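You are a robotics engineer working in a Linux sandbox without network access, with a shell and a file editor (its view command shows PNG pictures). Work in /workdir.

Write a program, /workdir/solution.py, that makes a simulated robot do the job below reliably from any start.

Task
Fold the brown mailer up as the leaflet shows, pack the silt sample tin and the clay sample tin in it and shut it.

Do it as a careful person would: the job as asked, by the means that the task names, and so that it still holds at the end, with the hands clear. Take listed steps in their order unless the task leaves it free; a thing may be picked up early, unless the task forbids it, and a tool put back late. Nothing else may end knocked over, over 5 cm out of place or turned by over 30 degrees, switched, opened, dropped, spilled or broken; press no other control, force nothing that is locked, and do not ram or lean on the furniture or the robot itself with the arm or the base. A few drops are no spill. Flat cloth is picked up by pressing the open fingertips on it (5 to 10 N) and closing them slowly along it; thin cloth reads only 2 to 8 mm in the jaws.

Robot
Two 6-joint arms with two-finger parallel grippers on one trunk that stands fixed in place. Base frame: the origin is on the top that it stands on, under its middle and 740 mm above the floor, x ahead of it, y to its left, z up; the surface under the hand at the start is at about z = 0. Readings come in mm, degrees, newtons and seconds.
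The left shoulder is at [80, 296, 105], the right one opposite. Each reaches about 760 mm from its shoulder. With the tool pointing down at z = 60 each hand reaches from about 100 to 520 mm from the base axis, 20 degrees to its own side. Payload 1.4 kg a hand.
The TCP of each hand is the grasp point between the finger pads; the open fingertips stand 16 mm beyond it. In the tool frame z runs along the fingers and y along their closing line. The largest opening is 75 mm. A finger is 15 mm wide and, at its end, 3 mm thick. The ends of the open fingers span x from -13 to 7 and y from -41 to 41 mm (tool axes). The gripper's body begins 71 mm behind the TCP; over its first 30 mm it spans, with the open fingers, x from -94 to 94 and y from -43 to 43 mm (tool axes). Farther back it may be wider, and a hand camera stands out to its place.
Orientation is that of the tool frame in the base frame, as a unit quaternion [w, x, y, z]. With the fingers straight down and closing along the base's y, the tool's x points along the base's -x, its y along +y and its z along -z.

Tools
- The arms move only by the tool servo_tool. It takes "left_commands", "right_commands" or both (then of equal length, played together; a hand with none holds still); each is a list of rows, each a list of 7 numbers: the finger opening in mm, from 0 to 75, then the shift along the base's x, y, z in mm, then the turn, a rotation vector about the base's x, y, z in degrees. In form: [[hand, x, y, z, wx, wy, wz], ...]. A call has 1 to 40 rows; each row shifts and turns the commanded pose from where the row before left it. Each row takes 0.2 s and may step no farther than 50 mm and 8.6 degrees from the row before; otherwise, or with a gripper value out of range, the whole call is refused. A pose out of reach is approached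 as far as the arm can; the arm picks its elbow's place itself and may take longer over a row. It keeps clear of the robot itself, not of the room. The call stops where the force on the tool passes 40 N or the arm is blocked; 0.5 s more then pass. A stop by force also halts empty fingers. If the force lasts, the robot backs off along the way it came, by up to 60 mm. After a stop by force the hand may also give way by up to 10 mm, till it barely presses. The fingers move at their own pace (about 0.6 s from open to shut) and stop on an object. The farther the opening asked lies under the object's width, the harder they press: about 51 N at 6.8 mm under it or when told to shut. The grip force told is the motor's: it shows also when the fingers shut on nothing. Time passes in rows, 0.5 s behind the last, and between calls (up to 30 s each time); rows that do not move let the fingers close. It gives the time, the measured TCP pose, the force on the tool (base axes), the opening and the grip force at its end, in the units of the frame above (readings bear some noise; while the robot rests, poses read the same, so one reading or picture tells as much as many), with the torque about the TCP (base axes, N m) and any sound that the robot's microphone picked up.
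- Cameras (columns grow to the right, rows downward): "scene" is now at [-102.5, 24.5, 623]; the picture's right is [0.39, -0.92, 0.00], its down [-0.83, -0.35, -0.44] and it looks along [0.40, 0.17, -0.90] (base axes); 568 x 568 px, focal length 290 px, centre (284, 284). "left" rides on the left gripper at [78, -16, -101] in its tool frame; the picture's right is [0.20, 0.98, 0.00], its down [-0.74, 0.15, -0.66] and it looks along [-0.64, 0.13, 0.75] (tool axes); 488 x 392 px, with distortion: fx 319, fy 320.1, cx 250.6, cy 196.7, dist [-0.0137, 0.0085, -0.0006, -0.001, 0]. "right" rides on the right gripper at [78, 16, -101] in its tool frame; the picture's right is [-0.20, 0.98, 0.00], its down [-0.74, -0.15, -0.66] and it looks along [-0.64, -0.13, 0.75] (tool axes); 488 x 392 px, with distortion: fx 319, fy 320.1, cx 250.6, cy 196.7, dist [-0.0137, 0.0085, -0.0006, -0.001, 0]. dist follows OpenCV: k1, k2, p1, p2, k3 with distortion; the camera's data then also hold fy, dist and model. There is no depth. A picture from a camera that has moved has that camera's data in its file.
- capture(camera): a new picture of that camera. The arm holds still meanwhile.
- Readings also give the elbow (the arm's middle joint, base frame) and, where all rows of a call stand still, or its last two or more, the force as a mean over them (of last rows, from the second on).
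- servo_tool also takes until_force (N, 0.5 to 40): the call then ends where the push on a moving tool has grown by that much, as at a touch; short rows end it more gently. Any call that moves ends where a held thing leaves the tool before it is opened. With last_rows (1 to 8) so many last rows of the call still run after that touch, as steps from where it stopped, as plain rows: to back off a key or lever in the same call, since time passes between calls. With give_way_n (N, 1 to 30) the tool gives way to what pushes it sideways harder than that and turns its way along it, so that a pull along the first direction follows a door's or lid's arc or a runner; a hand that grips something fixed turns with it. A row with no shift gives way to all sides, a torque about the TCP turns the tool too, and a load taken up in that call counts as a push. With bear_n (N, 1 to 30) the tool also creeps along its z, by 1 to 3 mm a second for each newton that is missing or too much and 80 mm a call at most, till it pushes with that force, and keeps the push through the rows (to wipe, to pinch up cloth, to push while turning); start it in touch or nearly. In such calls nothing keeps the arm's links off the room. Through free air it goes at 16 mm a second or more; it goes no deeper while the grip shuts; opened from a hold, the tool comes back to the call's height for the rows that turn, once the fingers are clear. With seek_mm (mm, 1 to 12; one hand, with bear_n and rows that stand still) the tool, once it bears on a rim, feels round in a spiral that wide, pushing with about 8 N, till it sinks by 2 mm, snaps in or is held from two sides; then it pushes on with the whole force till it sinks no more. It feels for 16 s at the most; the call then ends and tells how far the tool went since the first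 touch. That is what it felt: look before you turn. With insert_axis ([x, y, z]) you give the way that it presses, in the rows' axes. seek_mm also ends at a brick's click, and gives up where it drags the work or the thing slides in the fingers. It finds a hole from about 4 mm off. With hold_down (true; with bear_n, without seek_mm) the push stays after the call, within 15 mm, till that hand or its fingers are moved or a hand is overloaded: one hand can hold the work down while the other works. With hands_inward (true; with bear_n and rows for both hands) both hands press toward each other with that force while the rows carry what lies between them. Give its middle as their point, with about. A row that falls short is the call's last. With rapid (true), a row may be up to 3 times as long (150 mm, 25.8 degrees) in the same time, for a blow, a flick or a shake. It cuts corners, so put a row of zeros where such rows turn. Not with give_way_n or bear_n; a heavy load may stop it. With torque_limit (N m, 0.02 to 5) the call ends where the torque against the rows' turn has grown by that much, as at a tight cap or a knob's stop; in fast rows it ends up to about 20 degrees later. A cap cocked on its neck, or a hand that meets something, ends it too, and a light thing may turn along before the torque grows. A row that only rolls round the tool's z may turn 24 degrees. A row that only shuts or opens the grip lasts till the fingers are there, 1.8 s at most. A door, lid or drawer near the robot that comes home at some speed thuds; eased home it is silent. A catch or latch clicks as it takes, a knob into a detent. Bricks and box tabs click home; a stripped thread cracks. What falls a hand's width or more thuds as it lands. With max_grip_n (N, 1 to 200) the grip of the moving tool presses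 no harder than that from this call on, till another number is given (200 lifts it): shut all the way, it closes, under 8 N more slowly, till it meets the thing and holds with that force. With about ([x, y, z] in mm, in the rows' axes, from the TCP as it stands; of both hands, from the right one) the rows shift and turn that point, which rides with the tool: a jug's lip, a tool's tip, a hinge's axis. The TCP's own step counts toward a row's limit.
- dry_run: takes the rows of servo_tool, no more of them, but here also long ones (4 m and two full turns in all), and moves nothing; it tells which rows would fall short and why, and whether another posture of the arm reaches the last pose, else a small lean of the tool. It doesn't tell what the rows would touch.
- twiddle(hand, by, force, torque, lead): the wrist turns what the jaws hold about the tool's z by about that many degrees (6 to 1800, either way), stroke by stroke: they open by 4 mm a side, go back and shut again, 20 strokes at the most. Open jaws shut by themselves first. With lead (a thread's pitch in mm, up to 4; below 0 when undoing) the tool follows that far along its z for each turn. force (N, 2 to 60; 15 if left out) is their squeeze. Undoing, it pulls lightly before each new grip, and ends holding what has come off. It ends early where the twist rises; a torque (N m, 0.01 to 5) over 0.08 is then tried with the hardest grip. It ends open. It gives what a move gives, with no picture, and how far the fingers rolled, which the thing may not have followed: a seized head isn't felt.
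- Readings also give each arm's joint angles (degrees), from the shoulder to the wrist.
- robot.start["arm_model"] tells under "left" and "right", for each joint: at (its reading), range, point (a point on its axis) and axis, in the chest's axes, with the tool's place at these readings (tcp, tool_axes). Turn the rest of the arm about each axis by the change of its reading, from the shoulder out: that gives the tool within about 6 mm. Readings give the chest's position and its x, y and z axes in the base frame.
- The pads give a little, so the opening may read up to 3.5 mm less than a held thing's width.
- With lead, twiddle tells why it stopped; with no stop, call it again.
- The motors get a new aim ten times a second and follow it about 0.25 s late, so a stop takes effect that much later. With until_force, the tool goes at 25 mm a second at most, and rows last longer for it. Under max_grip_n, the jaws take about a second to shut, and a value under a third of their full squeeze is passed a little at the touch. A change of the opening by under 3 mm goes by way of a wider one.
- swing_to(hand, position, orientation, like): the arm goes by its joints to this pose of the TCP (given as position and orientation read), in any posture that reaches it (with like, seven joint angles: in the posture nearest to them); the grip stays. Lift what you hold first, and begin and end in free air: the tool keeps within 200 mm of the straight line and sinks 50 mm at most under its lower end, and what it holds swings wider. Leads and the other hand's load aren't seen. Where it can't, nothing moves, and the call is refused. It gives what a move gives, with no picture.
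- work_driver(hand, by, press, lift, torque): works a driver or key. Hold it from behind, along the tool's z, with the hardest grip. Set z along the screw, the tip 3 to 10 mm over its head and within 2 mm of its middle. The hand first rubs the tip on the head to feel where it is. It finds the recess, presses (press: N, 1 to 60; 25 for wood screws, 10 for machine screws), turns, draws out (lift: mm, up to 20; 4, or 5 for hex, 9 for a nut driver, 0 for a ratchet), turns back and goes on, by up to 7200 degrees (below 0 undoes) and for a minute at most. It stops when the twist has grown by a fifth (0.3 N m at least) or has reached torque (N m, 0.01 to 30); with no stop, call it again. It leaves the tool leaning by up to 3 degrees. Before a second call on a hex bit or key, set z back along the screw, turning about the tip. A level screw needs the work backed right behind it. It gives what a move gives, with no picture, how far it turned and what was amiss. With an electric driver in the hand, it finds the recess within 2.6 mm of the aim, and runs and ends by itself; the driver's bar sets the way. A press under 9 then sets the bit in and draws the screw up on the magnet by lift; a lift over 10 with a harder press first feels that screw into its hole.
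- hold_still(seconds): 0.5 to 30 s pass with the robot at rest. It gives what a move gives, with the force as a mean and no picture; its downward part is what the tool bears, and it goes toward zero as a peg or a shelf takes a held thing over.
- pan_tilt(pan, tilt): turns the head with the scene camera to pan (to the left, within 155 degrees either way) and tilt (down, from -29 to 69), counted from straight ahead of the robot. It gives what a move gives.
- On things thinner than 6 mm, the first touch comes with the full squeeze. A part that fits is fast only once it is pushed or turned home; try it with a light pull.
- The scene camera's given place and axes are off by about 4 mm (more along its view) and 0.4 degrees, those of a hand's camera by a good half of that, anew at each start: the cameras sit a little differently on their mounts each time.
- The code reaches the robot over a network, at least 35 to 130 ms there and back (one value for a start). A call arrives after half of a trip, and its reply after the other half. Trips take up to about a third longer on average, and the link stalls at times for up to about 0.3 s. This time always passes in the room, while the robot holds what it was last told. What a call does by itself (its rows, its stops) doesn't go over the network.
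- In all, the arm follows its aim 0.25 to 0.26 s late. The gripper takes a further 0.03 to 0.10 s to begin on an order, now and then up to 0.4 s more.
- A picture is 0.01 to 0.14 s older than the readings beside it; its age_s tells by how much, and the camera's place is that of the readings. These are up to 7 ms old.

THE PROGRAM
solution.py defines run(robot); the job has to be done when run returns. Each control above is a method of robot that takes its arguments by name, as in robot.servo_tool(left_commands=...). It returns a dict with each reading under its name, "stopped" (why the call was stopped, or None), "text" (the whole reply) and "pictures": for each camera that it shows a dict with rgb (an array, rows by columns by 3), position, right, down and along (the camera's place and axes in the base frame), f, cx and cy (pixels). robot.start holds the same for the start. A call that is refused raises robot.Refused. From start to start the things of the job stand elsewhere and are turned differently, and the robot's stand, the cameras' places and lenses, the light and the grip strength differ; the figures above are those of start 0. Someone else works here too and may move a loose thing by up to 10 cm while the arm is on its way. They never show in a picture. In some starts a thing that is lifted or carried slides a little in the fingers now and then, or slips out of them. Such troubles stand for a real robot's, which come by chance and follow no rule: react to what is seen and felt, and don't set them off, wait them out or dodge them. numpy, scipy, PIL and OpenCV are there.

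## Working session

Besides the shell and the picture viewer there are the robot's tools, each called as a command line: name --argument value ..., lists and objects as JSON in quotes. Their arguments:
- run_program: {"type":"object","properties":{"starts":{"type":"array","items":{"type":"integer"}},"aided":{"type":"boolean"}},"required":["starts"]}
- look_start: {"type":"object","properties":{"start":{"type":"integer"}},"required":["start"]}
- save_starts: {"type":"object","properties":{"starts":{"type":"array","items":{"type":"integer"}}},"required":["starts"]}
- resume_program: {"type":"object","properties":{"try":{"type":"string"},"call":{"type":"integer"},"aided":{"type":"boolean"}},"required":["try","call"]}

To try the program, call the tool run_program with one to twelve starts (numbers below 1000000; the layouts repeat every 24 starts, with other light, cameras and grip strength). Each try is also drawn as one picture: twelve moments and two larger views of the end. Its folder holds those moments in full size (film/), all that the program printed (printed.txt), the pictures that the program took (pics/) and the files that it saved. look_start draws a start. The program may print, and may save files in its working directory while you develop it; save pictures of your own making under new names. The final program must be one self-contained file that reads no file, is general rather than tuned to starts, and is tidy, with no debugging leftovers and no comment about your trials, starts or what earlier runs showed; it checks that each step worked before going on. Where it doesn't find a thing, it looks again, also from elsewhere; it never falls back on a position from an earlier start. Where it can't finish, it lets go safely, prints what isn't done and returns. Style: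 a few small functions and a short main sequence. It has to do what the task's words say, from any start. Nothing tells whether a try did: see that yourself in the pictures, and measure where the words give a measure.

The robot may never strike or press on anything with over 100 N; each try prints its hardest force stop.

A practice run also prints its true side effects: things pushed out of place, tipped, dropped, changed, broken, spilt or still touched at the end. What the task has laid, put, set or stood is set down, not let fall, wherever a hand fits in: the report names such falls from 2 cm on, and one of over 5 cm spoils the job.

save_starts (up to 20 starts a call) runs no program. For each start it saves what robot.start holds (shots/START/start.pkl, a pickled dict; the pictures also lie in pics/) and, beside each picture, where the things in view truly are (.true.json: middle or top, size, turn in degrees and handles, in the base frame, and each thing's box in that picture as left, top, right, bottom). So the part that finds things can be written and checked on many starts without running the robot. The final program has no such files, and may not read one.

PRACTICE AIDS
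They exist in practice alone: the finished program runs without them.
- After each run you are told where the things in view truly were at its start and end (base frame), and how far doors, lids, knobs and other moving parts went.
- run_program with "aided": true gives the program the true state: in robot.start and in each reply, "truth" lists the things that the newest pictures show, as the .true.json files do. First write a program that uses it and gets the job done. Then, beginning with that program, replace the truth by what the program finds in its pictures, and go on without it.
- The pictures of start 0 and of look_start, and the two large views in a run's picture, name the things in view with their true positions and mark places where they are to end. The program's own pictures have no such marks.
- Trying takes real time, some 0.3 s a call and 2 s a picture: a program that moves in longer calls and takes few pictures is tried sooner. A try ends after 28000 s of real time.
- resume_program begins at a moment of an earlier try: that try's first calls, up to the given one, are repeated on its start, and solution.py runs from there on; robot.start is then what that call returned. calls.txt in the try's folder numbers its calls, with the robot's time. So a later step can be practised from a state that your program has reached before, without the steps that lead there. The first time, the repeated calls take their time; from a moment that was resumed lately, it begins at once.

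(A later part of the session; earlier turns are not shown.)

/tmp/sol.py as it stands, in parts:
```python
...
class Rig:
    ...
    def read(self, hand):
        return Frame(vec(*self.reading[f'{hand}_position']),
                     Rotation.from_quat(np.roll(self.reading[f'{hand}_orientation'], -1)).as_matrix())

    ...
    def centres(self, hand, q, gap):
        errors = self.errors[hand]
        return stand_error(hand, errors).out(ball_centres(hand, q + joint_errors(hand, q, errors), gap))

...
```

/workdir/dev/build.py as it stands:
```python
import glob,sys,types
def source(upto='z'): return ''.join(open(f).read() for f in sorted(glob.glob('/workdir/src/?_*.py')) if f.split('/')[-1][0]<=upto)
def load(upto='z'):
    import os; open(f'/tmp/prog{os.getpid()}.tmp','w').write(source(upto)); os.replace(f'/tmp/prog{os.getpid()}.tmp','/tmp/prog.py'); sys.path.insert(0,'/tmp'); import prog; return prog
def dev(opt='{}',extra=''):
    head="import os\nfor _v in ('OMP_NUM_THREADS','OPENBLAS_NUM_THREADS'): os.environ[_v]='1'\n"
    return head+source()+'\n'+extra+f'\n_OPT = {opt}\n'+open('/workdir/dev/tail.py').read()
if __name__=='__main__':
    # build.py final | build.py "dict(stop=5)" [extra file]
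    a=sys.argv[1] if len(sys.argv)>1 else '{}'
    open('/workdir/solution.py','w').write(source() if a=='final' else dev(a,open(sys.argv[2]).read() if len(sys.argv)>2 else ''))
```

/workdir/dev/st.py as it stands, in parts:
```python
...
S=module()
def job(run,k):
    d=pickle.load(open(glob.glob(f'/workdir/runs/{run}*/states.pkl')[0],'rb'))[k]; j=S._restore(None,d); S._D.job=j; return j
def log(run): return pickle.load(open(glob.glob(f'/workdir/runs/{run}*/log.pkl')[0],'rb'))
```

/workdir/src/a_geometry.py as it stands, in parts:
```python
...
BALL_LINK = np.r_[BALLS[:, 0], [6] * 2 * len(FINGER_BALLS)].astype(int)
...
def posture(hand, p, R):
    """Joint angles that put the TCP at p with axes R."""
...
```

```bash
cd /workdir; cat src/d_rig.py; cat dev/tail.py; cat dev/st.py; cat dev/view.py
```

```text
# ---------------------------------------------------------------- the robot

@dataclass
class Way:
    """A waypoint: the place between the fingertips, the tool's axes, the opening, the force to push with,
    the length of the steps that lead there and the seconds to stay."""
    tip: np.ndarray
    axes: np.ndarray
    gap: float = 0
    push: tuple = (0, 0, 0)
    step: float = 6
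    stay: float = 0

    def placed(self, frame):
        return replace(self, tip=frame.out(self.tip), axes=frame.R @ self.axes, push=frame.R @ self.push)

    def moved(self, shift, **changes):
        return replace(self, tip=self.tip + shift, **changes)

    def of(self, hand):
        """The right hand's waypoint, mirrored if it is for the left."""
        if hand == 'right':
            return self
        flip = np.diag([-1., 1, 1])
        return replace(self, tip=flip @ self.tip, axes=flip @ self.axes * [1, -1, 1], push=flip @ self.push)


def between(start, end, gap, step):
    """Rows (frame, opening) that lead straight from one frame to another."""
    turn = to_rotvec(end.R @ start.R.T)
    count = max(1, int(np.ceil(max(norm(end.p - start.p) / step, norm(turn) / 7))))
    return [(Frame(start.p + (end.p - start.p) * k, from_rotvec(turn * k) @ start.R), gap)
            for k in np.arange(1, count + 1) / count]


def steps_from(last, rows):
    """Rows (frame, opening) as the shifts and turns that the robot takes."""
    frames = [last] + [frame for frame, _ in rows]
    return [np.r_[gap, b.p - a.p, to_rotvec(b.R @ a.R.T)].tolist() for a, (b, gap) in zip(frames, rows)]


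def joint_rows(hand, postures, gap, is_tight):
    """Rows that lead by the joints from the first of these postures through the others, at half speed where it is tight."""
    rows = []
    for start, end in zip(postures, postures[1:]):
        for count in range(1, 200):
            tool = tool_frame(hand, np.linspace(start, end, count + 1))
            turns = to_rotvec(tool.R[1:] @ tool.R[:-1].transpose(0, 2, 1))
            if norm(np.diff(tool.p, axis=0)).max() < 38 and norm(turns).max() < 8.2:
                break
        q = np.linspace(start, end, 2 * count + 1)[1:]
        tool = tool_frame(hand, q[is_tight(q) | (np.arange(len(q)) % 2 == 1)])
        rows += rows[-1:] + [(Frame(p, R), gap) for p, R in zip(tool.p, tool.R)]
    return rows


class Rig:
    """The robot as it truly stands and moves. Postures are joint angles as they are commanded and read."""

    def __init__(self, robot):
        self.robot, self.reading = robot, robot.start
        self.errors = {'left': ARM_ERROR_MEAN, 'right': ARM_ERROR_MEAN, 'scene': np.zeros(6)}
        self.sent = {hand: self.read(hand) for hand in SIDE}
        self.gap = dict.fromkeys(SIDE, 75.)
        self.lenses = {hand: Picture(robot.start['pictures'][hand]) for hand in SIDE}
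        self.mounts = {hand: self.read(hand).inverse() @ self.lenses[hand].camera for hand in SIDE}
        self.astray = set(SIDE)  # hands whose command is known only from a reading
        self.touches = []  # hand, its reading and the true height of its fingertips
        self.clicks = 0

    def call(self, name, **arguments):
        reply = getattr(self.robot, name)(**arguments)
        if 'clock' in reply:
            self.reading = reply
        self.clicks += reply['text'].count('click')
        return reply

    def read(self, hand):
        return Frame(vec(*self.reading[f'{hand}_position']),
                     Rotation.from_quat(np.roll(self.reading[f'{hand}_orientation'], -1)).as_matrix())

    def opening(self, hand):
        return self.reading[f'{hand}_finger_gap']

    def q(self, hand):
        return posture(hand, self.sent[hand].p, self.sent[hand].R)

    def here(self, hand):
        """The waypoint at which the hand truly is."""
        tool = true_tool(hand, self.read(hand), self.errors[hand])
        return Way(tool.out(TIP), tool.R, self.gap[hand])

    def centres(self, hand, q, gap):
        errors = self.errors[hand]
        return stand_error(hand, errors).out(ball_centres(hand, q + joint_errors(hand, q, errors), gap))

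    def posture_for(self, hand, tip, axes):
        stand = stand_error(hand, self.errors[hand])
        q = true = posture(hand, stand.into(tip - axes @ TIP), stand.R.T @ axes)
        for _ in range(2):
            q = true - joint_errors(hand, q, self.errors[hand])
        return q

    def command(self, hand, way):
        """The frame to send, which lies beyond the waypoint by as much as the joints give under the push."""
        q = self.posture_for(hand, way.tip, way.axes)
        if spare(q) < -2:
            raise Trouble(f'the {hand} hand cannot reach there')
        points, R, axes = chain(hand, q)
        torques = np.cross(axes, points[6] + R[5] @ TIP - points[:6]) @ way.push / 1000
        return tool_frame(hand, q + np.degrees(torques / STIFFNESS))

    def force(self, hand):
        """What the fingertips push with."""
        return -vec(*self.reading[f'{hand}_wrist_force'])

    def play(self, rows, **options):
        """Sends rows (frame, opening) by hand; a hand with fewer stays at its last. False if a touch ended them."""
        while any(rows.values()):
            count = min(40, max(map(len, rows.values())))
            meant = {hand: (rows.get(hand, []) + (rows.get(hand) or [(self.sent[hand], self.gap[hand])])[-1:] * count)
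                     for hand in SIDE}
            commands = {f'{hand}_commands': steps_from(self.sent[hand], meant[hand][:count]) for hand in rows}
            for hand in rows:
                self.sent[hand], self.gap[hand] = meant[hand][count - 1]
            reply = self.call('servo_tool', **commands, **options)
            stop = reply['stopped']
            if not stop and 'as far as the arm can' not in reply['text']:
                rows = {hand: part[count:] for hand, part in rows.items() if part[count:]}
                continue
            for hand in SIDE if stop else rows:
                self.sent[hand] = self.read(hand)
                self.astray.add(hand)
            if stop and 'held thing' in stop:
                done = int(re.search(r'row (\d+)', stop)[1])
                rows = {hand: between(self.sent[hand], *meant[hand][done - 1], 10) + rows.get(hand, [])[done:]
                        for hand in SIDE}
            elif stop and options:
                return False
            else:
                raise Trouble(stop or 'an arm fell short')
        return True

    def follow(self, hand, ways, **options):
        rows, last = [], self.sent[hand]
        for way in ways:
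            frame = self.command(hand, way)
            rows += between(last, frame, way.gap, way.step)
            last = frame
            if way.stay < 2:
                rows += rows[-1:] * round(way.stay / .2)
            else:
                self.play({hand: rows})
                self.call('hold_still', seconds=way.stay)
                rows = []
        return self.play({hand: rows}, **options)

    def first_blocked(self, hand, rows):
        """The posture of the first row that the robot says it would not get to; None if it gets to all."""
        rows = rows[::-(len(rows) // 40 + 1)][::-1]
        text = self.call('dry_run', **{f'{hand}_commands': steps_from(self.sent[hand], rows)})['text']
        for row in re.findall(r'\(row (\d+)', text):
            frame, _ = rows[int(row) - 1]
            return posture(hand, frame.p, frame.R)

    def realign(self, hand):
        """In free air: makes the command known again."""
        if hand in self.astray:
            frame = self.sent[hand]
            self.call('swing_to', hand=hand, position=frame.p.tolist(), like=self.reading[f'{hand}_joint angles'],
                      orientation=np.roll(Rotation.from_matrix(frame.R).as_quat(), 1).tolist())
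            self.astray.remove(hand)

    def land(self, hand, way):
        """Feels for the surface at the waypoint and learns from its height. Gives the shift that takes the waypoint onto it."""
        way = replace(way, push=(0, 0, 0))
        above = way.moved(Z * 17, step=15)
        self.follow(hand, [above])
        drift = (above.tip - self.here(hand).tip) * [.7, .7, 0]
        along, idle = way.axes[:, 2], self.force(hand)
        for height in (11, 6, 1.5, -3, -6, -9, -12):
            self.follow(hand, [way.moved(drift + (Z if height > 0 else -along) * height, step=3)])
            push = (self.force(hand) - idle) @ along
            if push > (7 if height > 0 else 4):
                surface = way.tip[2] - .05 * push
                high = self.here(hand).tip[2] - surface
                self.touches.append((hand, self.read(hand), surface))
                self.errors[hand] = self.errors[hand] - high / 2 * ARM_HEIGHT_ERROR
                return drift + Z * high / 2
            if height > 5:
                idle = self.force(hand)
        self.follow(hand, [way.moved(Z * 45, step=15)])
        raise NoWay('no surface is felt under the fingertips')

    def pin(self, hand, way):
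        """Presses the fingertips on the card with the waypoint's force."""
        way = way.moved(self.land(hand, way))
        for _ in range(5):
            self.follow(hand, [way])
            missing = self.force(hand)[2] - way.push[2]
            if missing < 3:
                return
            way = replace(way, tip=np.r_[self.here(hand).tip[:2], way.tip[2] - missing / 4])

    def picture(self, camera, leaflet=None, data=None):
        """A picture with the camera's true frame, and the frame that was read."""
        picture = Picture(data or self.call('capture', camera=camera)['pictures'][camera])
        read = picture.camera
        picture.camera = true_camera(camera, read, camera in SIDE and self.read(camera), self.errors)
        arms = [np.c_[self.centres(hand, posture(hand, self.read(hand).p, self.read(hand).R), self.opening(hand)),
                      BALL_RADIUS * 1.1 + 4] for hand in SIDE]
        picture.hide(np.concatenate([*arms, STAND]), leaflet)
        return picture, read




# ================================================================ development only
import pickle as _pk, time as _time, traceback as _tb, os as _os, sys as _sys
np.set_printoptions(precision=1, suppress=True, linewidth=220)
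_NAMES = {'front wall': 'front', 'back wall': 'back', 'lid': 'lid', 'tuck flap': 'flap'}
for _h in SIDE:
    _NAMES.update({f'{_h} front ear': f'{_h} front ear', f'{_h} back ear': f'{_h} back ear', f'{_h} lid wing': f'{_h} wing',
                   f'{_h} outer wall': f'{_h} wall', f'{_h} wall top': f'{_h} rim', f'{_h} inner wall': f'{_h} lining'})
_SHORT = {n: (n[0] + ''.join(w[:1] if i < len(n.split()) - 2 else w[:2] for i, w in enumerate(n.split()[1:])) if ' ' in n else n) for n in _NAMES.values()}


class _D:
    n = 0; log = []; truth = {}; job = None; lines = []; states = {}; pics = 0


def _say(*a):
    _D.lines.append(' '.join(str(x) for x in (_D.n, *a)))


def _angles():
    t = _D.truth
    o = [f"{_SHORT[v]}={t[k]['now']:.0f}" for k, v in _NAMES.items() if k in t and abs(t[k]['now']) > 1.5]
    m = t.get('brown mailer')
    return ' '.join(o) + (f" @{m['centre'][0]:.0f},{m['centre'][1]:.0f},{m['yaw']:.0f}" + (f" tilt{m['tilt']}" if m['tilt'] > 1 else '') if m else '')


def _where():
    return '<'.join(f.name for f in _tb.extract_stack()[::-1] if f.name[0] not in '_<' and f.name not in ('call', 'play', 'follow', 'run'))[:70]


def _note(name, r):
    t = r.get('truth', [])
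    for x in t.get('things', []) if isinstance(t, dict) else t:
        _D.truth[x['name'].replace('brown mailer ', '')] = x
    j = _D.job
    _D.log.append(dict(n=_D.n, name=name, where=_where(), known=dict(_D.truth), stopped=r.get('stopped'),
                       cams={c: {a: b for a, b in p.items() if a != 'rgb'} for c, p in r.get('pictures', {}).items()},
                       state={k: v for k, v in j.rig.reading.items() if k[:4] in ('left', 'righ', 'cloc')},
                       sent={h: (f.p, f.R) for h, f in j.rig.sent.items()}, errors=dict(j.rig.errors),
                       mailer=j.mailer and dict(j.mailer.state), leaflet=j.leaflet and (j.leaflet.p, j.leaflet.R), tins=list(j.tins)))
    odd = [l[:170] for l in r.get('text', '').split('\n') if l and name in ('servo_tool', 'swing_to', 'hold_still') and not l.startswith(('left_', 'right_', 'clock', 'chest', 'head', 'left joints allow', 'right joints allow', 'stops so far'))]
    if odd: _say('   !', _where(), odd)


_call = Rig.call
def _dcall(self, name, **kw):
    r = _call(self, name, **kw); _D.n += 1; _note(name, r); return r
Rig.call = _dcall


def _wrap(owner, name, after):
    f = getattr(owner, name) if isinstance(owner, type) else owner[name]
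    def _g(*a, **k):
        r = f(*a, **k); after(r, *a, **k); return r
    setattr(owner, name, _g) if isinstance(owner, type) else owner.__setitem__(name, _g)


def _loc(h):
    j = _D.job; f = j.mailer.frame
    return f"{h[0]} {f.into(j.rig.here(h).tip)} F{j.rig.force(h) @ f.R} g{j.rig.opening(h)}"


def _looked(share, job, **k):
    m, t = job.mailer, _D.truth.get('brown mailer')
    e = f"err {vec(m['x'] - t['centre'][0], m['y'] - t['centre'][1], wrap(m['yaw'] - t['yaw']))}" if t else f"{vec(m['x'], m['y'], m['yaw'])}"
    _say('  look', f'{share:.2f}', e, f"back {m['back']:.0f}" if m['back'] else '', {n: m[n] for n in k if n != 'back'} or '', _where()[:40])
_wrap(Job, 'look', _looked)
_wrap(Job, 'stroke', lambda r, job, h, *a, **k: _say(' stroke', _where()[:30], _loc(h), _angles()))
_wrap(Rig, 'land', lambda r, rig, h, w: _say('  land', h[0], r))
_wrap(Rig, 'first_blocked', lambda r, rig, h, rows: r is None or _say('  blocked', h, r, 'goal', posture(h, rows[-1][0].p, rows[-1][0].R), _where()[:50]))
_wrap(Job, 'route', lambda r, job, h, goal, *a: r is not None or _say('  no route', h, job.rig.q(h), 'goal', goal, _where()[:50]))
_wrap(Rig, 'pin', lambda r, rig, h, w: _say('  pin', _loc(h)))
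_wrap(globals(), 'push_blank', lambda r, job, p: _say(' push', r, p, PUSH_PATH[p, 0, :2], f'len {norm(PUSH_PATH[p, -1] - PUSH_PATH[p, 1]):.0f} turn {PUSH_TURN[p, -1]:.0f}', _angles()))
_wrap(globals(), 'find_tins', lambda r, pic: _say('  tins', *r, 'true', [_D.truth.get(c + ' sample tin', {}).get('centre') for c in ('silt', 'clay')], _where()[:30]))
_wrap(globals(), 'find_leaflet', lambda r, pic: _say('  leaflet', r and (r.out(vec(0, 96, 0)), round(bearing(r.R[:, 0]))), 'true', [_D.truth.get('mailer leaflet', {}).get(k) for k in ('centre', 'yaw', 'tilt')]))
_wrap(globals(), 'pick_up', lambda r, job, h, w: _say(' pick_up', h, w[-1].tip, r, job.rig.opening(h)))
_wrap(globals(), 'calibrate', lambda r, s, l, t: _say(' calibrate', len(s), 'touch', [(h[0], round(true_tool(h, f, r[0][h]).out(TIP)[2] - z)) for h, f, z in t], *[(h, r[0][h]) for h in r[0]]))
if _OPT.get('trace'):
    _follow = Rig.follow
    def _dfollow(self, hand, ways, **k):
        if len(ways) < 4 or k or not _OPT['trace'](_D.job, _where()): return _follow(self, hand, ways, **k)
        for w in ways:
            _follow(self, hand, [w]); _OPT.get('snap') and self.call('capture', camera=_OPT['snap']); _say('    way', _D.job.mailer.frame.into(w.tip), _loc(hand), _angles())
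        return True
    Rig.follow = _dfollow


def _dump(job):
    r = job.rig
    return dict(n=_D.n, truth=dict(_D.truth), errors=r.errors, sent={h: (f.p, f.R) for h, f in r.sent.items()}, gap=dict(r.gap), astray=set(r.astray),
                lenses={h: (p.K, p.clear.shape) for h, p in r.lenses.items()}, mounts={h: (f.p, f.R) for h, f in r.mounts.items()},
                mailer=job.mailer and dict(job.mailer.state), leaflet=job.leaflet and (job.leaflet.p, job.leaflet.R), table=None if job.table is None else job.table.astype(np.int16),
                tins=list(job.tins), span=dict(job.span), home=job.leaflet_home and (job.leaflet_home.p, job.leaflet_home.R), reading={k: v for k, v in r.reading.items() if k[:4] in ('left', 'righ', 'cloc')},
                sightings=[(s.camera, s.picture.K, (s.camera_read.p, s.camera_read.R), s.tool_read and (s.tool_read.p, s.tool_read.R), vars(s.edges), s.lie) for s in job.sightings],
                lies=[dict(m.state) for m in job.lies], touches=[(h, f.p, f.R, z) for h, f, z in r.touches], more={k: v for k, v in vars(job).items() if isinstance(v, (int, float, tuple))})


def _lens(K, shape=(392, 488)):
    p = object.__new__(Picture); p.K = K; p.clear = np.ones(shape, np.float32); return p


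def _restore(robot, d):
    job = object.__new__(Job); r = job.rig = object.__new__(Rig)
    r.robot, r.reading, r.errors, r.gap, r.astray, r.clicks = robot, d['reading'], d['errors'], d['gap'], d['astray'], 0
    r.sent = {h: Frame(*f) for h, f in d['sent'].items()}; r.mounts = {h: Frame(*f) for h, f in d['mounts'].items()}
    r.lenses = {h: _lens(*v) for h, v in d['lenses'].items()}
    job.mailer = d['mailer'] and Mailer(d['mailer']); job.leaflet = d['leaflet'] and Frame(*d['leaflet']); job.table, job.tins = d['table'], list(d['tins'].values() if isinstance(d['tins'], dict) else d['tins'])
    job.sightings = [Sighting(c, _lens(K), Frame(*a), b and Frame(*b), Edges(**e), l) for c, K, a, b, e, l in d['sightings']]
    r.touches = [(h, Frame(p, R), z) for h, p, R, z in d.get('touches', [])]; job.barred = []; job.clicks_before = {}; job.span = d['span']; job.leaflet_home = d.get('home') and Frame(*d['home'])
    job.lies = [Mailer(m) for m in d['lies']]; job.random = np.random.default_rng(1); vars(job).update(d['more'])
    _D.n, _D.truth = d['n'], d['truth']
    return job


def run(robot):
    first = 0
    if _OPT.get('resume'):
        import glob as _glob
        found = [(abs(d['reading']['clock'] - robot.start['clock']) / 100 + sum(norm(np.subtract(d['reading'][h + '_position'], robot.start[h + '_position'])) for h in SIDE), k, f, d)
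                 for name in _OPT['resume'].split() for f in _glob.glob(f'/workdir/runs/{name}*/states.pkl') for k, d in _pk.load(open(f, 'rb')).items()]
        off, first, f, d = min(found, key=lambda f: f[0]); print('resumed', f.split('/')[-2], first, round(off, 2)); job = _restore(robot, d)
    else:
        job = Job(robot)
    _D.job = job; _note('start', robot.start); steps = _OPT.get('steps', lambda s: s)(list(STEPS))
    try:
        for number, (name, step, *arguments) in list(enumerate(steps))[first:_OPT.get('stop')]:
            _D.states[number] = _dump(job); t0 = _time.process_time()
            _say(f'== {number} {name}')
            def _logged(*a):
                try: step(*a)
                except (Trouble, robot.Refused) as e:
                    where = [f'{f.name}:{f.lineno}' for f in _tb.extract_tb(e.__traceback__)][1:]
                    _say('TROUBLE', repr(e), where, _angles()); print('trouble', number, _D.n, repr(e)[:120], [w for w in where if w[0] != '_'][:3], _angles()); raise
            persist(job, _logged, *arguments, **({'tries': _OPT['tries']} if 'tries' in _OPT else {}))
            _say(f"== done {number} clock {job.rig.reading['clock']:.0f} cpu {_time.process_time() - t0:.0f}", _angles())
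        _D.states[number + 1] = _dump(job); print('ALL OK', job.rig.reading['clock'], _angles())
    except Exception as e:
        where = [f'{f.name}:{f.lineno}' for f in _tb.extract_tb(e.__traceback__)][1:]
        _say('FAILED', repr(e), where); print('FAILED', number, repr(e)[:200], where, _angles())
        if not _OPT.get('mock'): job.rig.call('capture', camera='scene')
    finally:
        open('trace.txt', 'w').write('\n'.join(_D.lines) + '\n'); _pk.dump(_D.log, open('log.pkl', 'wb')); _pk.dump(_D.states, open('states.pkl', 'wb'))
import sys,pickle,types,os,glob; sys.path.insert(0,'/workdir/dev'); os.environ['OMP_NUM_THREADS']=os.environ['OPENBLAS_NUM_THREADS']='1'
import build, numpy as np
def module():
    M=types.ModuleType('sol'); sys.modules['sol']=M; src=build.dev('{}'); open('/tmp/sol.py','w').write(src); exec(compile(src,'/tmp/sol.py','exec'),M.__dict__); return M
S=module()
def job(run,k):
    d=pickle.load(open(glob.glob(f'/workdir/runs/{run}*/states.pkl')[0],'rb'))[k]; j=S._restore(None,d); S._D.job=j; return j
def log(run): return pickle.load(open(glob.glob(f'/workdir/runs/{run}*/log.pkl')[0],'rb'))
from off import *
from PIL import Image
import os
def load(run):
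    d=glob.glob(f'/workdir/runs/{run}*')[0]; L=pickle.load(open(d+'/log.pkl','rb'))
    caps=[e for e in L if e['name']=='capture']; fs=[f for f in sorted(glob.glob(d+'/pics/*.png'),key=lambda f:int(os.path.basename(f).split('_')[0])) if '/000_' not in f]
    fs=fs[len(fs)-len(caps):] if len(fs)>=len(caps) else fs
    for e,f in zip(caps,fs): e['file']=f
    return {e['n']:e for e in L}
def rig_of(e):
    r=object.__new__(Rig); r.reading=e['state']; r.errors=e['errors']; r.sent={h:Frame(*f) for h,f in e['sent'].items()}; r.gap={h:r.opening(h) for h in SIDE}; return r
def pic_of(e):
    (cam,c),=e['cams'].items(); data=dict(c,rgb=np.array(Image.open(e['file']).convert('RGB')))
    return rig_of(e).picture(cam,e['leaflet'] and Frame(*e['leaflet']),data)[0]
def job_of(e):
    j=object.__new__(Job); j.rig=rig_of(e); j.span=dict.fromkeys(SIDE,505); j.mailer=Mailer(e['mailer']); j.leaflet=e['leaflet'] and Frame(*e['leaflet']); j.tins=list(e['tins'].values() if isinstance(e['tins'],dict) else e['tins']); j.picture=lambda c:pic_of(e); j.random=np.random.default_rng(0); return j
def crop(im,pic,m,r=110):
    c=pic.project(m.frame.out(vec(0,30,40))).astype(int); c=np.clip(c,r,np.array(im.shape[1::-1])-r); return im[c[1]-r:c[1]+r,c[0]-r:c[0]+r]
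if __name__=='__main__':
    L=load(sys.argv[1]); ims=[]; plain='-p' in sys.argv
    for n in [int(a) for a in sys.argv[2:] if a[0]!='-']:
        e=L[n]; pic=pic_of(e); m=Mailer((L.get(n+1) or e)['mailer'])
        im=np.array(Image.open(e['file']).convert('RGB')) if plain else draw(pic,match_edges(pic,m,2),m)
        ims.append(cv2.resize(crop(im,pic,m),None,fx=2,fy=2,interpolation=cv2.INTER_CUBIC) if 'scene' in e['cams'] else im)
    sheet(ims,min(3,len(ims)))
```

```bash
cd /workdir; awk '/== 9 /,/== 11 /' runs/087_start88/trace.txt | cut -c1-230 | head -70
```

```text
435 == 9 folding the right ears
438   look 0.96 err [-8.1 -0.4 -0. ] back 89  approach<take_hold<fold_ears<persist
439  stroke take_hold<fold_ears<persist l [-41.9 -53.   25.9] F[0.2 0.8 0. ] g2.4 front=90 back=88 lfea=-41 lbea=-13 rfea=-41 rbea=-13 rwi=32 @176,10,-90
440  stroke carry<fold_ears<persist l [-44.1 -53.8  24.8] F[ -2.   -1.6 -11.9] g2.4 front=90 back=87 lfea=-41 lbea=-13 rfea=-41 rbea=-13 rwi=32 @192,30,-92
441   look 0.94 err [-7.6 -0.4  0.3] back 89  carry<fold_ears<persist
444   look 0.92 err [-7.8 -0.9  0.4] back 89  approach<play_stroke<fold_ears<persist
446  stroke play_stroke<fold_ears<persist r [137.9  40.6  58.8] F[ 0.4 -0.8  0.4] g0.0 front=91 back=88 lfea=-41 lbea=-13 rfea=-41 rbea=9 rwi=32 @187,27,-94
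449   look 0.85 err [-8.4 -0.7 -0.4] back 89  approach<play_stroke<fold_ears<persist
452   look 0.84 err [-8.2 -0.6 -0.4] back 89  approach<play_stroke<fold_ears<persist
455  stroke play_stroke<fold_ears<persist r [121.4  27.3  60.6] F[1.5 0.5 1.5] g0.0 front=92 back=88 lfea=-41 lbea=-13 rfea=-41 rbea=7 rwi=32 @187,45,-87
458   look 0.78 err [-8.1 -0.  -0.1] back 74  approach<play_stroke<fold_ears<persist
461   look 0.76 err [-8.1 -0.3 -0.2] back 74  approach<play_stroke<fold_ears<persist
464  stroke play_stroke<fold_ears<persist r [125.7 -21.5  65.9] F[0.6 1.2 1. ] g0.0 front=92 back=88 lfea=-41 lbea=-13 rfea=88 rbea=7 rwi=32 @187,42,-89
465   look 0.99 err [-8.2 -0.5  0.3] back 88  straighten<fold_ears<persist
468   look 0.81 err [-8.4 -0.8  0.1] back 88  approach<play_stroke<fold_ears<persist
471  stroke play_stroke<fold_ears<persist r [137.7  61.1 162.7] F[0.4 0.9 1.2] g24.1 front=92 back=88 lfea=-41 lbea=-13 rfea=88 rbea=7 rwi=-5 @187,42,-89
477   look 0.99 err [-7.8 -0.1  0.1] back 88 {'right back ear': 15} check<fold_ears<persist
477 TROUBLE Trouble('the right back ear panel does not stay folded') ['fold_ears:1835', 'check:1671'] front=92 back=88 lfea=-41 lbea=-13 rfea=88 rbea=7 rwi=-5 @187,41,-89
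478   look 0.99 err [-7.7 -0.1  0.1] back 88  withdraw<persist
481   look 0.99 err [-7.5 -0.6  0. ] back 88  approach<take_hold<fold_ears<persist
482  stroke take_hold<fold_ears<persist l [-41.2 -53.9  26.3] F[ 2.   1.1 -2.2] g2.4 front=90 back=87 lfea=-41 lbea=-13 rfea=88 rbea=7 rwi=-5 @187,41,-88
483  stroke carry<fold_ears<persist l [-43.9 -54.7  24.8] F[  0.   -0.5 -16.5] g2.4 front=90 back=87 lfea=-41 lbea=-13 rfea=88 rbea=7 rwi=-5 @192,30,-91
484   look 0.98 err [-8.7 -1.  -0.3] back 88  carry<fold_ears<persist
487   look 0.98 err [-8.6 -1.4 -0.4] back 88  approach<play_stroke<fold_ears<persist
489  stroke play_stroke<fold_ears<persist r [139.5  39.9  57.1] F[0.8 0.2 2.4] g0.0 front=90 back=88 lfea=-41 lbea=-13 rfea=88 rbea=14 rwi=-5 @188,28,-94
492   look 0.90 err [-8.6 -0.6  0.5] back 88  approach<play_stroke<fold_ears<persist
495   look 0.91 err [-8.5 -0.7  0.5] back 88  approach<play_stroke<fold_ears<persist
498  stroke play_stroke<fold_ears<persist r [123.8  26.8  62.8] F[1.6 1.4 1.1] g0.0 front=92 back=88 lfea=-41 lbea=-13 rfea=88 rbea=12 rwi=-5 @191,44,-87
499   look 0.75 err [-8.3 -1.1  0.3] back 87  straighten<fold_ears<persist
505   look 0.99 err [-7.6 -0.5 -0.2] back 87 {'right back ear': 15} check<fold_ears<persist
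505 TROUBLE Trouble('the right back ear panel does not stay folded') ['fold_ears:1835', 'check:1671'] front=92 back=87 lfea=-41 lbea=-13 rfea=88 rbea=12 rwi=-5 @190,43,-87
506   look 0.99 err [-7.7 -0.5 -0.2] back 87  withdraw<persist
509   look 1.00 err [-7.6 -0.9 -0.3] back 87  approach<take_hold<fold_ears<persist
510  stroke take_hold<fold_ears<persist l [-40.3 -53.8  27. ] F[-0.4  0.6 -3.6] g2.4 front=90 back=87 lfea=-41 lbea=-13 rfea=88 rbea=12 rwi=-5 @190,43,-87
511  stroke carry<fold_ears<persist l [-43.4 -54.5  24.6] F[  0.3   0.7 -15.6] g2.4 front=90 back=87 lfea=-41 lbea=-13 rfea=88 rbea=12 rwi=-5 @192,31,-91
512   look 0.99 err [-8.4 -0.7 -0.1] back 87  carry<fold_ears<persist
515   look 0.98 err [-8.4 -1.1 -0.2] back 87  approach<play_stroke<fold_ears<persist
517  stroke play_stroke<fold_ears<persist r [138.4  40.5  59.3] F[0.2 0.1 1.8] g0.0 front=90 back=87 lfea=-40 lbea=-13 rfea=88 rbea=46 rwi=-5 @192,31,-91
520   look 0.99 err [-8.4 -0.8 -0.1] back 87  approach<play_stroke<fold_ears<persist
523  stroke play_stroke<fold_ears<persist r [122.7  27.2  63.8] F[1.3 0.2 0.1] g0.0 front=90 back=70 lfea=-40 lbea=-13 rfea=88 rbea=92 rwi=-5 @192,31,-91
524   look 0.98 err [-8.3 -1.5 -0.1] back 68  straighten<fold_ears<persist
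527   look 0.99 err [-8.3 -1.3 -0.2] back 68  approach<play_stroke<straighten<fold_ear
528  stroke play_stroke<straighten<fold_ea r [161.5  94.  207.9] F[1.  0.8 1.7] g0.0 front=90 back=88 lfea=-40 lbea=-13 rfea=88 rbea=92 rwi=-5 @192,31,-91
529   look 0.98 err [-8.3 -1.2 -0.1] back 88  straighten<fold_ears<persist
535   look 0.98 err [-8.1 -0.3 -0.2] back 88 {'right back ear': 92} check<fold_ears<persist
536   look 0.98 err [-8.1 -0.1 -0.2] back 88 {'right front ear': 90} check<fold_ears<persist
536 == done 9 clock 927 cpu 6 front=90 back=87 lfea=-40 lbea=-13 rfea=88 rbea=92 rwi=-5 @192,30,-91
536 == 10 folding the left ears
539   look 0.97 err [-8.1  0.4 -0.2] back 88  approach<take_hold<fold_ears<persist
540  stroke take_hold<fold_ears<persist r [ 40.9 -52.8  33.9] F[-2.3  1.  -1. ] g2.6 front=90 back=87 lfea=-40 lbea=-13 rfea=88 rbea=92 rwi=-5 @192,30,-91
541  stroke carry<fold_ears<persist r [ 44.1 -52.7  31.8] F[ -0.4   0.9 -12.2] g2.6 front=90 back=86 lfea=-40 lbea=-13 rfea=88 rbea=92 rwi=-5 @193,-30,-88
542   look 0.96 err [-8.6  0.3  0.2] back 88  carry<fold_ears<persist
545   look 0.95 err [-8.5  0.3  0.1] back 88  approach<play_stroke<fold_ears<persist
547  stroke play_stroke<fold_ears<persist l [-138.    37.8   52.9] F[-0.1 -0.2  0.9] g0.0 front=90 back=85 lfea=-40 lbea=48 rfea=88 rbea=92 rwi=-5 @193,-30,-88
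550   look 0.97 err [-8.4  0.   0.1] back 88  approach<play_stroke<fold_ears<persist
553  stroke play_stroke<fold_ears<persist l [-122.5   27.    56.5] F[-1.1  0.2  1.7] g0.0 front=90 back=71 lfea=-40 lbea=94 rfea=88 rbea=92 rwi=-5 @193,-30,-88
556   look 0.96 err [-8.3 -0.8  0.1] back 74  approach<play_stroke<fold_ears<persist
559  stroke play_stroke<fold_ears<persist l [-126.8  -21.6   59.3] F[-0.6  0.9  0.6] g0.0 front=90 back=71 lfea=90 lbea=94 rfea=88 rbea=92 rwi=-5 @193,-30,-88
560   look 0.99 err [-8.2 -1.2  0. ] back 69  straighten<fold_ears<persist
563   look 1.00 err [-8.3  0.3  0.1] back 69  approach<play_stroke<straighten<fold_ear
564  stroke play_stroke<straighten<fold_ea l [-160.8   94.3  199.2] F[ 0.2 -0.   2.5] g0.0 front=90 back=88 lfea=90 lbea=94 rfea=88 rbea=92 rwi=-5 @193,-30,-88
565   look 0.99 err [-8.3  0.4  0. ] back 88  straighten<fold_ears<persist
571   look 0.99 err [-7.9  0.2  0.1] back 88 {'left back ear': 92} check<fold_ears<persist
572   look 0.99 err [-7.8  0.1  0.2] back 88 {'left front ear': 90} check<fold_ears<persist
572 == done 10 clock 1018 cpu 2 front=89 back=87 lfea=90 lbea=94 rfea=88 rbea=92 rwi=-5 @195,-30,-88
572 == 11 locking the right side
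```

```bash
cd /workdir; awk '/== 9 /,/== 12 /' runs/087_start85/trace.txt | cut -c1-230 | head -90
```

```text
448 == 9 folding the right ears
451   look 0.94 err [-0.1 -2.4 -0.5] back 90  approach<take_hold<fold_ears<persist
452  stroke take_hold<fold_ears<persist l [-41.6 -56.6  28.3] F[ 0.6  2.2 -0.4] g2.5 front=90 back=87 lfea=-34 lbea=-13 rfea=-34 rbea=-13 rwi=25 @159,10,-90
453  stroke carry<fold_ears<persist l [-42.6 -54.3  26.7] F[  0.4  -0.2 -16.4] g2.5 front=90 back=87 lfea=-34 lbea=-13 rfea=-34 rbea=-13 rwi=25 @181,30,-91
454   look 0.99 err [-0.2 -2.3 -0.7] back 90  carry<fold_ears<persist
457   look 1.00 err [-0.3 -2.5 -0.7] back 90  approach<play_stroke<fold_ears<persist
459  stroke play_stroke<fold_ears<persist r [136.3  37.   56.8] F[ 0.9 -0.1  1.8] g0.0 front=93 back=88 lfea=-34 lbea=-13 rfea=-34 rbea=11 rwi=25 @168,27,-95
462   look 0.91 err [ 0.  -2.1 -0.1] back 90  approach<play_stroke<fold_ears<persist
465   look 0.91 err [ 0. -2. -0.] back 90  approach<play_stroke<fold_ears<persist
468  stroke play_stroke<fold_ears<persist r [120.8  22.2  60.6] F[0.8 1.1 2.1] g0.0 front=93 back=88 lfea=-34 lbea=-13 rfea=-34 rbea=9 rwi=25 @174,39,-89
471   look 0.81 err [-0.1 -1.5 -0.1] back 74  approach<play_stroke<fold_ears<persist
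474   look 0.81 err [-0.2 -1.5 -0.2] back 74  approach<play_stroke<fold_ears<persist
477  stroke play_stroke<fold_ears<persist r [124.1 -26.3  65.8] F[-0.1  1.2  1.3] g0.0 front=93 back=88 lfea=-34 lbea=-13 rfea=27 rbea=9 rwi=25 @174,39,-89
478   look 0.79 err [ 0.2 -1.8 -0.3] back 89  straighten<fold_ears<persist
481   look 0.82 err [ 0.1 -1.5 -0.4] back 89  approach<play_stroke<fold_ears<persist
484  stroke play_stroke<fold_ears<persist r [135.7  56.4 161.3] F[-0.  -0.2  1.6] g24.1 front=93 back=88 lfea=-34 lbea=-13 rfea=27 rbea=9 rwi=-5 @174,38,-89
490   look 0.98 err [ 0.3 -0.9 -0.6] back 89 {'right back ear': 15} check<fold_ears<persist
490 TROUBLE Trouble('the right back ear panel does not stay folded') ['fold_ears:1835', 'check:1671'] front=93 back=88 lfea=-34 lbea=-13 rfea=26 rbea=9 rwi=-5 @174,37,-89
491   look 0.98 err [ 0.3 -0.9 -0.6] back 89  withdraw<persist
494   look 0.98 err [ 0.3 -1.5 -0.6] back 89  approach<take_hold<fold_ears<persist
495  stroke take_hold<fold_ears<persist l [-41.2 -56.5  27.6] F[1.3 0.9 0.2] g2.5 front=90 back=87 lfea=-34 lbea=-13 rfea=26 rbea=9 rwi=-5 @171,37,-89
496  stroke carry<fold_ears<persist l [-44.  -55.9  26.8] F[  1.4   0.  -16.9] g2.5 front=90 back=86 lfea=-34 lbea=-13 rfea=26 rbea=9 rwi=-5 @180,32,-91
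497   look 0.97 err [-0.2 -1.8 -0.5] back 89  carry<fold_ears<persist
500   look 0.99 err [-0.2 -2.1 -0.5] back 89  approach<play_stroke<fold_ears<persist
502  stroke play_stroke<fold_ears<persist r [139.3  34.8  56.8] F[ 0.9  0.9 -0.3] g0.0 front=90 back=86 lfea=-34 lbea=-13 rfea=26 rbea=49 rwi=-5 @180,32,-91
505   look 0.97 err [-0.2 -1.1 -0.5] back 89  approach<play_stroke<fold_ears<persist
508  stroke play_stroke<fold_ears<persist r [121.4  22.6  60.5] F[0.8 0.2 2. ] g0.0 front=90 back=72 lfea=-34 lbea=-13 rfea=26 rbea=92 rwi=-5 @180,31,-91
509   look 0.97 err [-0.2 -1.3 -0.5] back 72  straighten<fold_ears<persist
512   look 0.97 err [-0.1 -1.6 -0.4] back 72  approach<play_stroke<straighten<fold_ear
513  stroke play_stroke<straighten<fold_ea r [159.7  90.5 206.2] F[ 0.3 -1.   0.4] g0.0 front=91 back=88 lfea=-34 lbea=-13 rfea=26 rbea=92 rwi=-5 @180,31,-91
514   look 0.97 err [-0.2 -1.8 -0.4] back 90  straighten<fold_ears<persist
520   look 0.98 err [-0.1 -0.7 -0.5] back 90 {'right back ear': 92} check<fold_ears<persist
521   look 0.97 err [-0.1 -0.7 -0.5] back 90 {'right front ear': 90} check<fold_ears<persist
521 == done 9 clock 892 cpu 4 front=91 back=88 lfea=-34 lbea=-13 rfea=26 rbea=92 rwi=-5 @180,30,-91
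521 == 10 folding the left ears
524   look 0.98 err [-0.2 -0.5 -0.6] back 90  approach<take_hold<fold_ears<persist
525  stroke take_hold<fold_ears<persist r [ 39.1 -56.1  32.8] F[-0.7  1.1 -3.8] g2.5 front=91 back=87 lfea=-34 lbea=-13 rfea=26 rbea=92 rwi=-5 @176,32,-91
526  stroke carry<fold_ears<persist r [ 39.9 -56.   30.2] F[ -3.8   0.2 -11.3] g2.5 front=90 back=87 lfea=-34 lbea=-13 rfea=26 rbea=92 rwi=-5 @182,-26,-88
527   look 0.99 err [-0.5 -0.1 -0. ] back 90  carry<fold_ears<persist
530   look 0.97 err [-0.6  0.1 -0. ] back 90  approach<play_stroke<fold_ears<persist
532  stroke play_stroke<fold_ears<persist l [-137.8   36.    53. ] F[-0.8 -0.2  1.4] g0.0 front=90 back=84 lfea=-34 lbea=46 rfea=26 rbea=92 rwi=-5 @182,-26,-88
535   look 0.99 err [-0.5 -0.  -0.2] back 90  approach<play_stroke<fold_ears<persist
538  stroke play_stroke<fold_ears<persist l [-123.5   23.7   57.8] F[-0.3  0.7  1.5] g0.0 front=90 back=72 lfea=-34 lbea=90 rfea=26 rbea=92 rwi=-5 @182,-26,-88
540    ! travel<reach<approach<play_stroke<fold_ears<persist ['the left forearm leant on something, up to 238 N', 'hardest press of base, trunk or arm so far: 235 N', 'stopped in row 2 (left hand): the arm was blocked (forearm on 
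540 TROUBLE Trouble('stopped in row 2 (left hand): the arm was blocked (forearm on something outside); the commanded pose is now the measured one') ['fold_ears:1827', 'play_stroke:1675', 'approach:976', 'reach:935', 'travel:931', 
541    ! let_go<withdraw<persist ['the left forearm leant on something, up to 181 N', 'hardest press of base, trunk or arm so far: 235 N', 'stopped in row 7 (left hand): the arm was blocked (forearm on something outside); the comm
542    ! let_go<withdraw<persist ['the left forearm leant on something, up to 16 N', 'hardest press of base, trunk or arm so far: 235 N']
544    ! travel<park<withdraw<persist ['the left forearm leant on something, up to 14 N', 'hardest press of base, trunk or arm so far: 235 N']
545    ! realign<park<withdraw<persist ['hardest press of base, trunk or arm so far: 235 N']
547    ! travel<park<withdraw<persist ['hardest press of base, trunk or arm so far: 235 N']
548    ! realign<park<withdraw<persist ['hardest press of base, trunk or arm so far: 235 N']
549   look 0.97 err [-0.1 -0.8 -0. ] back 74  withdraw<persist
551    ! travel<reach<approach<take_hold<fold_ears<persist ['hardest press of base, trunk or arm so far: 235 N']
552   look 0.98 err [-0.3 -0.4 -0.1] back 74  approach<take_hold<fold_ears<persist
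553    ! stroke<take_hold<fold_ears<persist ['hardest press of base, trunk or arm so far: 235 N']
553  stroke take_hold<fold_ears<persist r [ 41.4 -55.4  27.5] F[-0.6  1.1 -1. ] g2.2 front=90 back=72 lfea=-34 lbea=90 rfea=26 rbea=92 rwi=-5 @181,-24,-88
554    ! stroke<carry<fold_ears<persist ['hardest press of base, trunk or arm so far: 235 N']
554  stroke carry<fold_ears<persist r [ 44.2 -55.8  25.3] F[ -0.4  -0.5 -17.2] g2.2 front=90 back=72 lfea=-34 lbea=90 rfea=26 rbea=92 rwi=-5 @183,-29,-88
555   look 0.99 err [-0.7 -0.5 -0.4] back 74  carry<fold_ears<persist
557    ! travel<reach<approach<play_stroke<fold_ears<persist ['hardest press of base, trunk or arm so far: 235 N']
558   look 0.98 err [-0.6 -0.3 -0.4] back 74  approach<play_stroke<fold_ears<persist
559    ! stroke<play_stroke<fold_ears<persist ['hardest press of base, trunk or arm so far: 235 N']
560    ! stroke<play_stroke<fold_ears<persist ['hardest press of base, trunk or arm so far: 235 N']
561    ! stroke<play_stroke<fold_ears<persist ['hardest press of base, trunk or arm so far: 235 N']
562    ! stroke<play_stroke<fold_ears<persist ['hardest press of base, trunk or arm so far: 235 N']
562  stroke play_stroke<fold_ears<persist l [-125.5  -24.2   63. ] F[-0.4  0.4  1.7] g0.0 front=90 back=72 lfea=91 lbea=90 rfea=26 rbea=92 rwi=-5 @183,-28,-88
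563   look 0.98 err [-0.7 -0.9 -0.5] back 73  straighten<fold_ears<persist
565    ! travel<reach<approach<play_stroke<straighten<fold_ears<persist ['hardest press of base, trunk or arm so far: 235 N']
566   look 0.98 err [-0.9 -1.  -0.4] back 73  approach<play_stroke<straighten<fold_ear
567    ! stroke<play_stroke<straighten<fold_ears<persist ['hardest press of base, trunk or arm so far: 235 N']
567  stroke play_stroke<straighten<fold_ea l [-158.5   91.2  204. ] F[-1.   0.7  1. ] g0.0 front=90 back=88 lfea=91 lbea=90 rfea=26 rbea=92 rwi=-5 @183,-28,-88
568   look 0.99 err [-0.9 -0.9 -0.4] back 89  straighten<fold_ears<persist
570    ! travel<park<release<fold_ears<persist ['hardest press of base, trunk or arm so far: 235 N']
571    ! let_go<release<fold_ears<persist ['hardest press of base, trunk or arm so far: 235 N']
573    ! travel<park<release<fold_ears<persist ['hardest press of base, trunk or arm so far: 235 N']
574   look 0.98 err [-0.5 -0.9 -0.3] back 89 {'left back ear': 92} check<fold_ears<persist
575   look 0.98 err [-0.5 -1.  -0.3] back 89 {'left front ear': 90} check<fold_ears<persist
575 == done 10 clock 1009 cpu 3 front=90 back=88 lfea=91 lbea=90 rfea=26 rbea=92 rwi=-5 @183,-27,-88
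575 == 11 locking the right side
577    ! travel<reach<approach<take_hold<roll_side_in<lock_side<persist ['hardest press of base, trunk or arm so far: 235 N']
578   look 0.86 err [-0.9 -1.  -0.3] back 89  approach<take_hold<roll_side_in<lock_sid
579    ! stroke<take_hold<roll_side_in<lock_side<persist ['hardest press of base, trunk or arm so far: 235 N']
579  stroke take_hold<roll_side_in<lock_si r [ 24.9 -56.6  28.6] F[-1.2  0.5 -2.2] g2.2 front=90 back=88 lfea=91 lbea=90 rfea=26 rbea=92 rwi=-5 @180,-27,-88
580    ! stroke<carry<roll_side_in<lock_side<persist ['hardest press of base, trunk or arm so far: 235 N']
580  stroke carry<roll_side_in<lock_side<p r [ 26.  -55.5  28.3] F[  5.3  -1.3 -10.8] g2.2 front=90 back=85 lfea=91 lbea=90 rfea=26 rbea=92 rwi=-5 @224,0,-62
581   look 0.99 err [-0.4 -1.9 -0.7] back 89  carry<roll_side_in<lock_side<persist
582    ! stroke<roll_side_in<lock_side<persist ['hardest press of base, trunk or arm so far: 235 N']
583    ! stroke<roll_side_in<lock_side<persist ['hardest press of base, trunk or arm so far: 235 N']
584    ! stroke<roll_side_in<lock_side<persist ['hardest press of base, trunk or arm so far: 235 N']
584  stroke roll_side_in<lock_side<persist r [ 22.6 -55.3  28.5] F[-4.1  1.1 -7. ] g2.2 front=90 back=82 lfea=91 lbea=90 lwa=2 rfea=27 rbea=92 rwi=-5 @224,-1,-62
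```

```bash
cd /workdir/dev; cat > /tmp/t.py <<'E'
from st import *
import pickle
D=pickle.load(open('/workdir/runs/087_start85/states.pkl','rb'))
for k in D: print(k, D[k]['n'], D[k]['span'], D[k]['tins'])
L={e['n']:e for e in log('087_start85')}
j=job('087_start85',10)
for n in (538,539,540,541,588,589,590):
    e=L[n]; j.rig.reading=e['state']; j.rig.errors=e['errors']
    f=j.rig.read('left'); q=S.posture('left',f.p,f.R)
    c=j.rig.centres('left',q,0)
    y=c[:,1]+S.BALL_RADIUS; k=y.argmax()
    print(n,e['name'],e['where'][:30],q,'maxy',y[k].round(),'link',S.BALL_LINK[k],c[k], e['state']['left_elbow'], e['state']['left_joint angles'])
E
python3 /tmp/t.py; grep -n "wall" ../runs/087_start85/*.txt | grep -v "front wall\|side wall\|trace" | cut -c1-300 | head; sed -n 1,110p ../src/a_geometry.py
```

```text
"""Folds the brown mailer as its leaflet shows, packs the two sample tins in it and shuts it.

Units are mm, degrees and newtons. The mailer's own frame has its origin under the middle of the base panel, u towards
the right side wall, v towards the lid and z up. Strokes are written in that frame for the right hand and are
mirrored for the left.
"""
import re
from contextlib import suppress
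from dataclasses import dataclass, replace
from itertools import product

import cv2
import numpy as np
from scipy.ndimage import distance_transform_edt, map_coordinates
from scipy.optimize import least_squares
from scipy.sparse.csgraph import dijkstra
from scipy.spatial.transform import Rotation

X, Y, Z = np.eye(3)
SIDE = {'left': 1, 'right': -1}
OTHER = {'left': 'right', 'right': 'left'}


class Trouble(Exception):
    """A step did not work."""


class NoWay(Trouble):
    """A hand cannot work at a place, and has touched nothing."""


# ---------------------------------------------------------------- geometry

def vec(*values):
    return np.array(values, float)


def norm(v):
    return np.linalg.norm(v, axis=-1)


def heading(degrees):
    a = np.radians(degrees)
    return np.stack([np.cos(a), np.sin(a), 0 * a], -1)


def bearing(v):
    return np.degrees(np.arctan2(v[..., 1], v[..., 0]))


def wrap(degrees):
    return (degrees + 180) % 360 - 180


def rot(axis, degrees):
    a, k = np.radians(degrees)[..., None, None], np.cross(np.eye(3), axis)
    return np.eye(3) + np.sin(a) * k + (1 - np.cos(a)) * (k @ k)


def from_rotvec(degrees):
    return Rotation.from_rotvec(degrees, degrees=True).as_matrix()


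def to_rotvec(R):
    return Rotation.from_matrix(R).as_rotvec(degrees=True)


def apply(R, v):
    return (R @ v[..., None])[..., 0]


def aim(azimuth, lean, roll):
    """Tool axes with the wrist leaning towards the azimuth; the camera is at azimuth + roll."""
    return rot(Z, azimuth) @ rot(Y, lean) @ rot(Z, roll) @ np.diag([1., -1, -1])


@dataclass
class Frame:
    p: np.ndarray
    R: np.ndarray

    def out(self, points):
        return points @ self.R.T + self.p

    def into(self, points):
        return (points - self.p) @ self.R

    def __matmul__(self, inner):
        return Frame(self.out(inner.p), self.R @ inner.R)

    def inverse(self):
        return Frame(-self.p @ self.R, self.R.T)


def nudged(values):
    """The frame of a shift and a rotation vector."""
    return Frame(values[:3], from_rotvec(values[3:6]))


# ---------------------------------------------------------------- the arms' shape

LINKS = np.array([(20, 0, 41), (0, 0, 264), (-60, 0, 245), (0, 0, 73.5), (0, 0, 0), (44.2, 0, 166.5)])
LIMITS = np.array([(-148, -88, 28, -88, 2, -118), (173, 118, 175, 88, 178, 118)], float)
STIFFNESS = vec(250, 330, 330, 17, 17, 9)  # of the joints, N m per radian
MASSES = ((1, (0, 0, 132), 1.4), (2, (-30, 0, 122), 1.0), (3, (0, 0, 37), .45), (5, (0, 0, 20), .4),
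          (5, (10, 0, 90), .7))
TIP = vec(1, 0, 14.2)  # between the fingertips, from the TCP

# Balls that cover the robot: link (6: from the TCP), middle as on the left arm, radius.
BALLS = np.array(Traceback (most recent call last):
  File "/tmp/t.py", line 1, in <module>
    from st import *
ModuleNotFoundError: No module named 'st'
```

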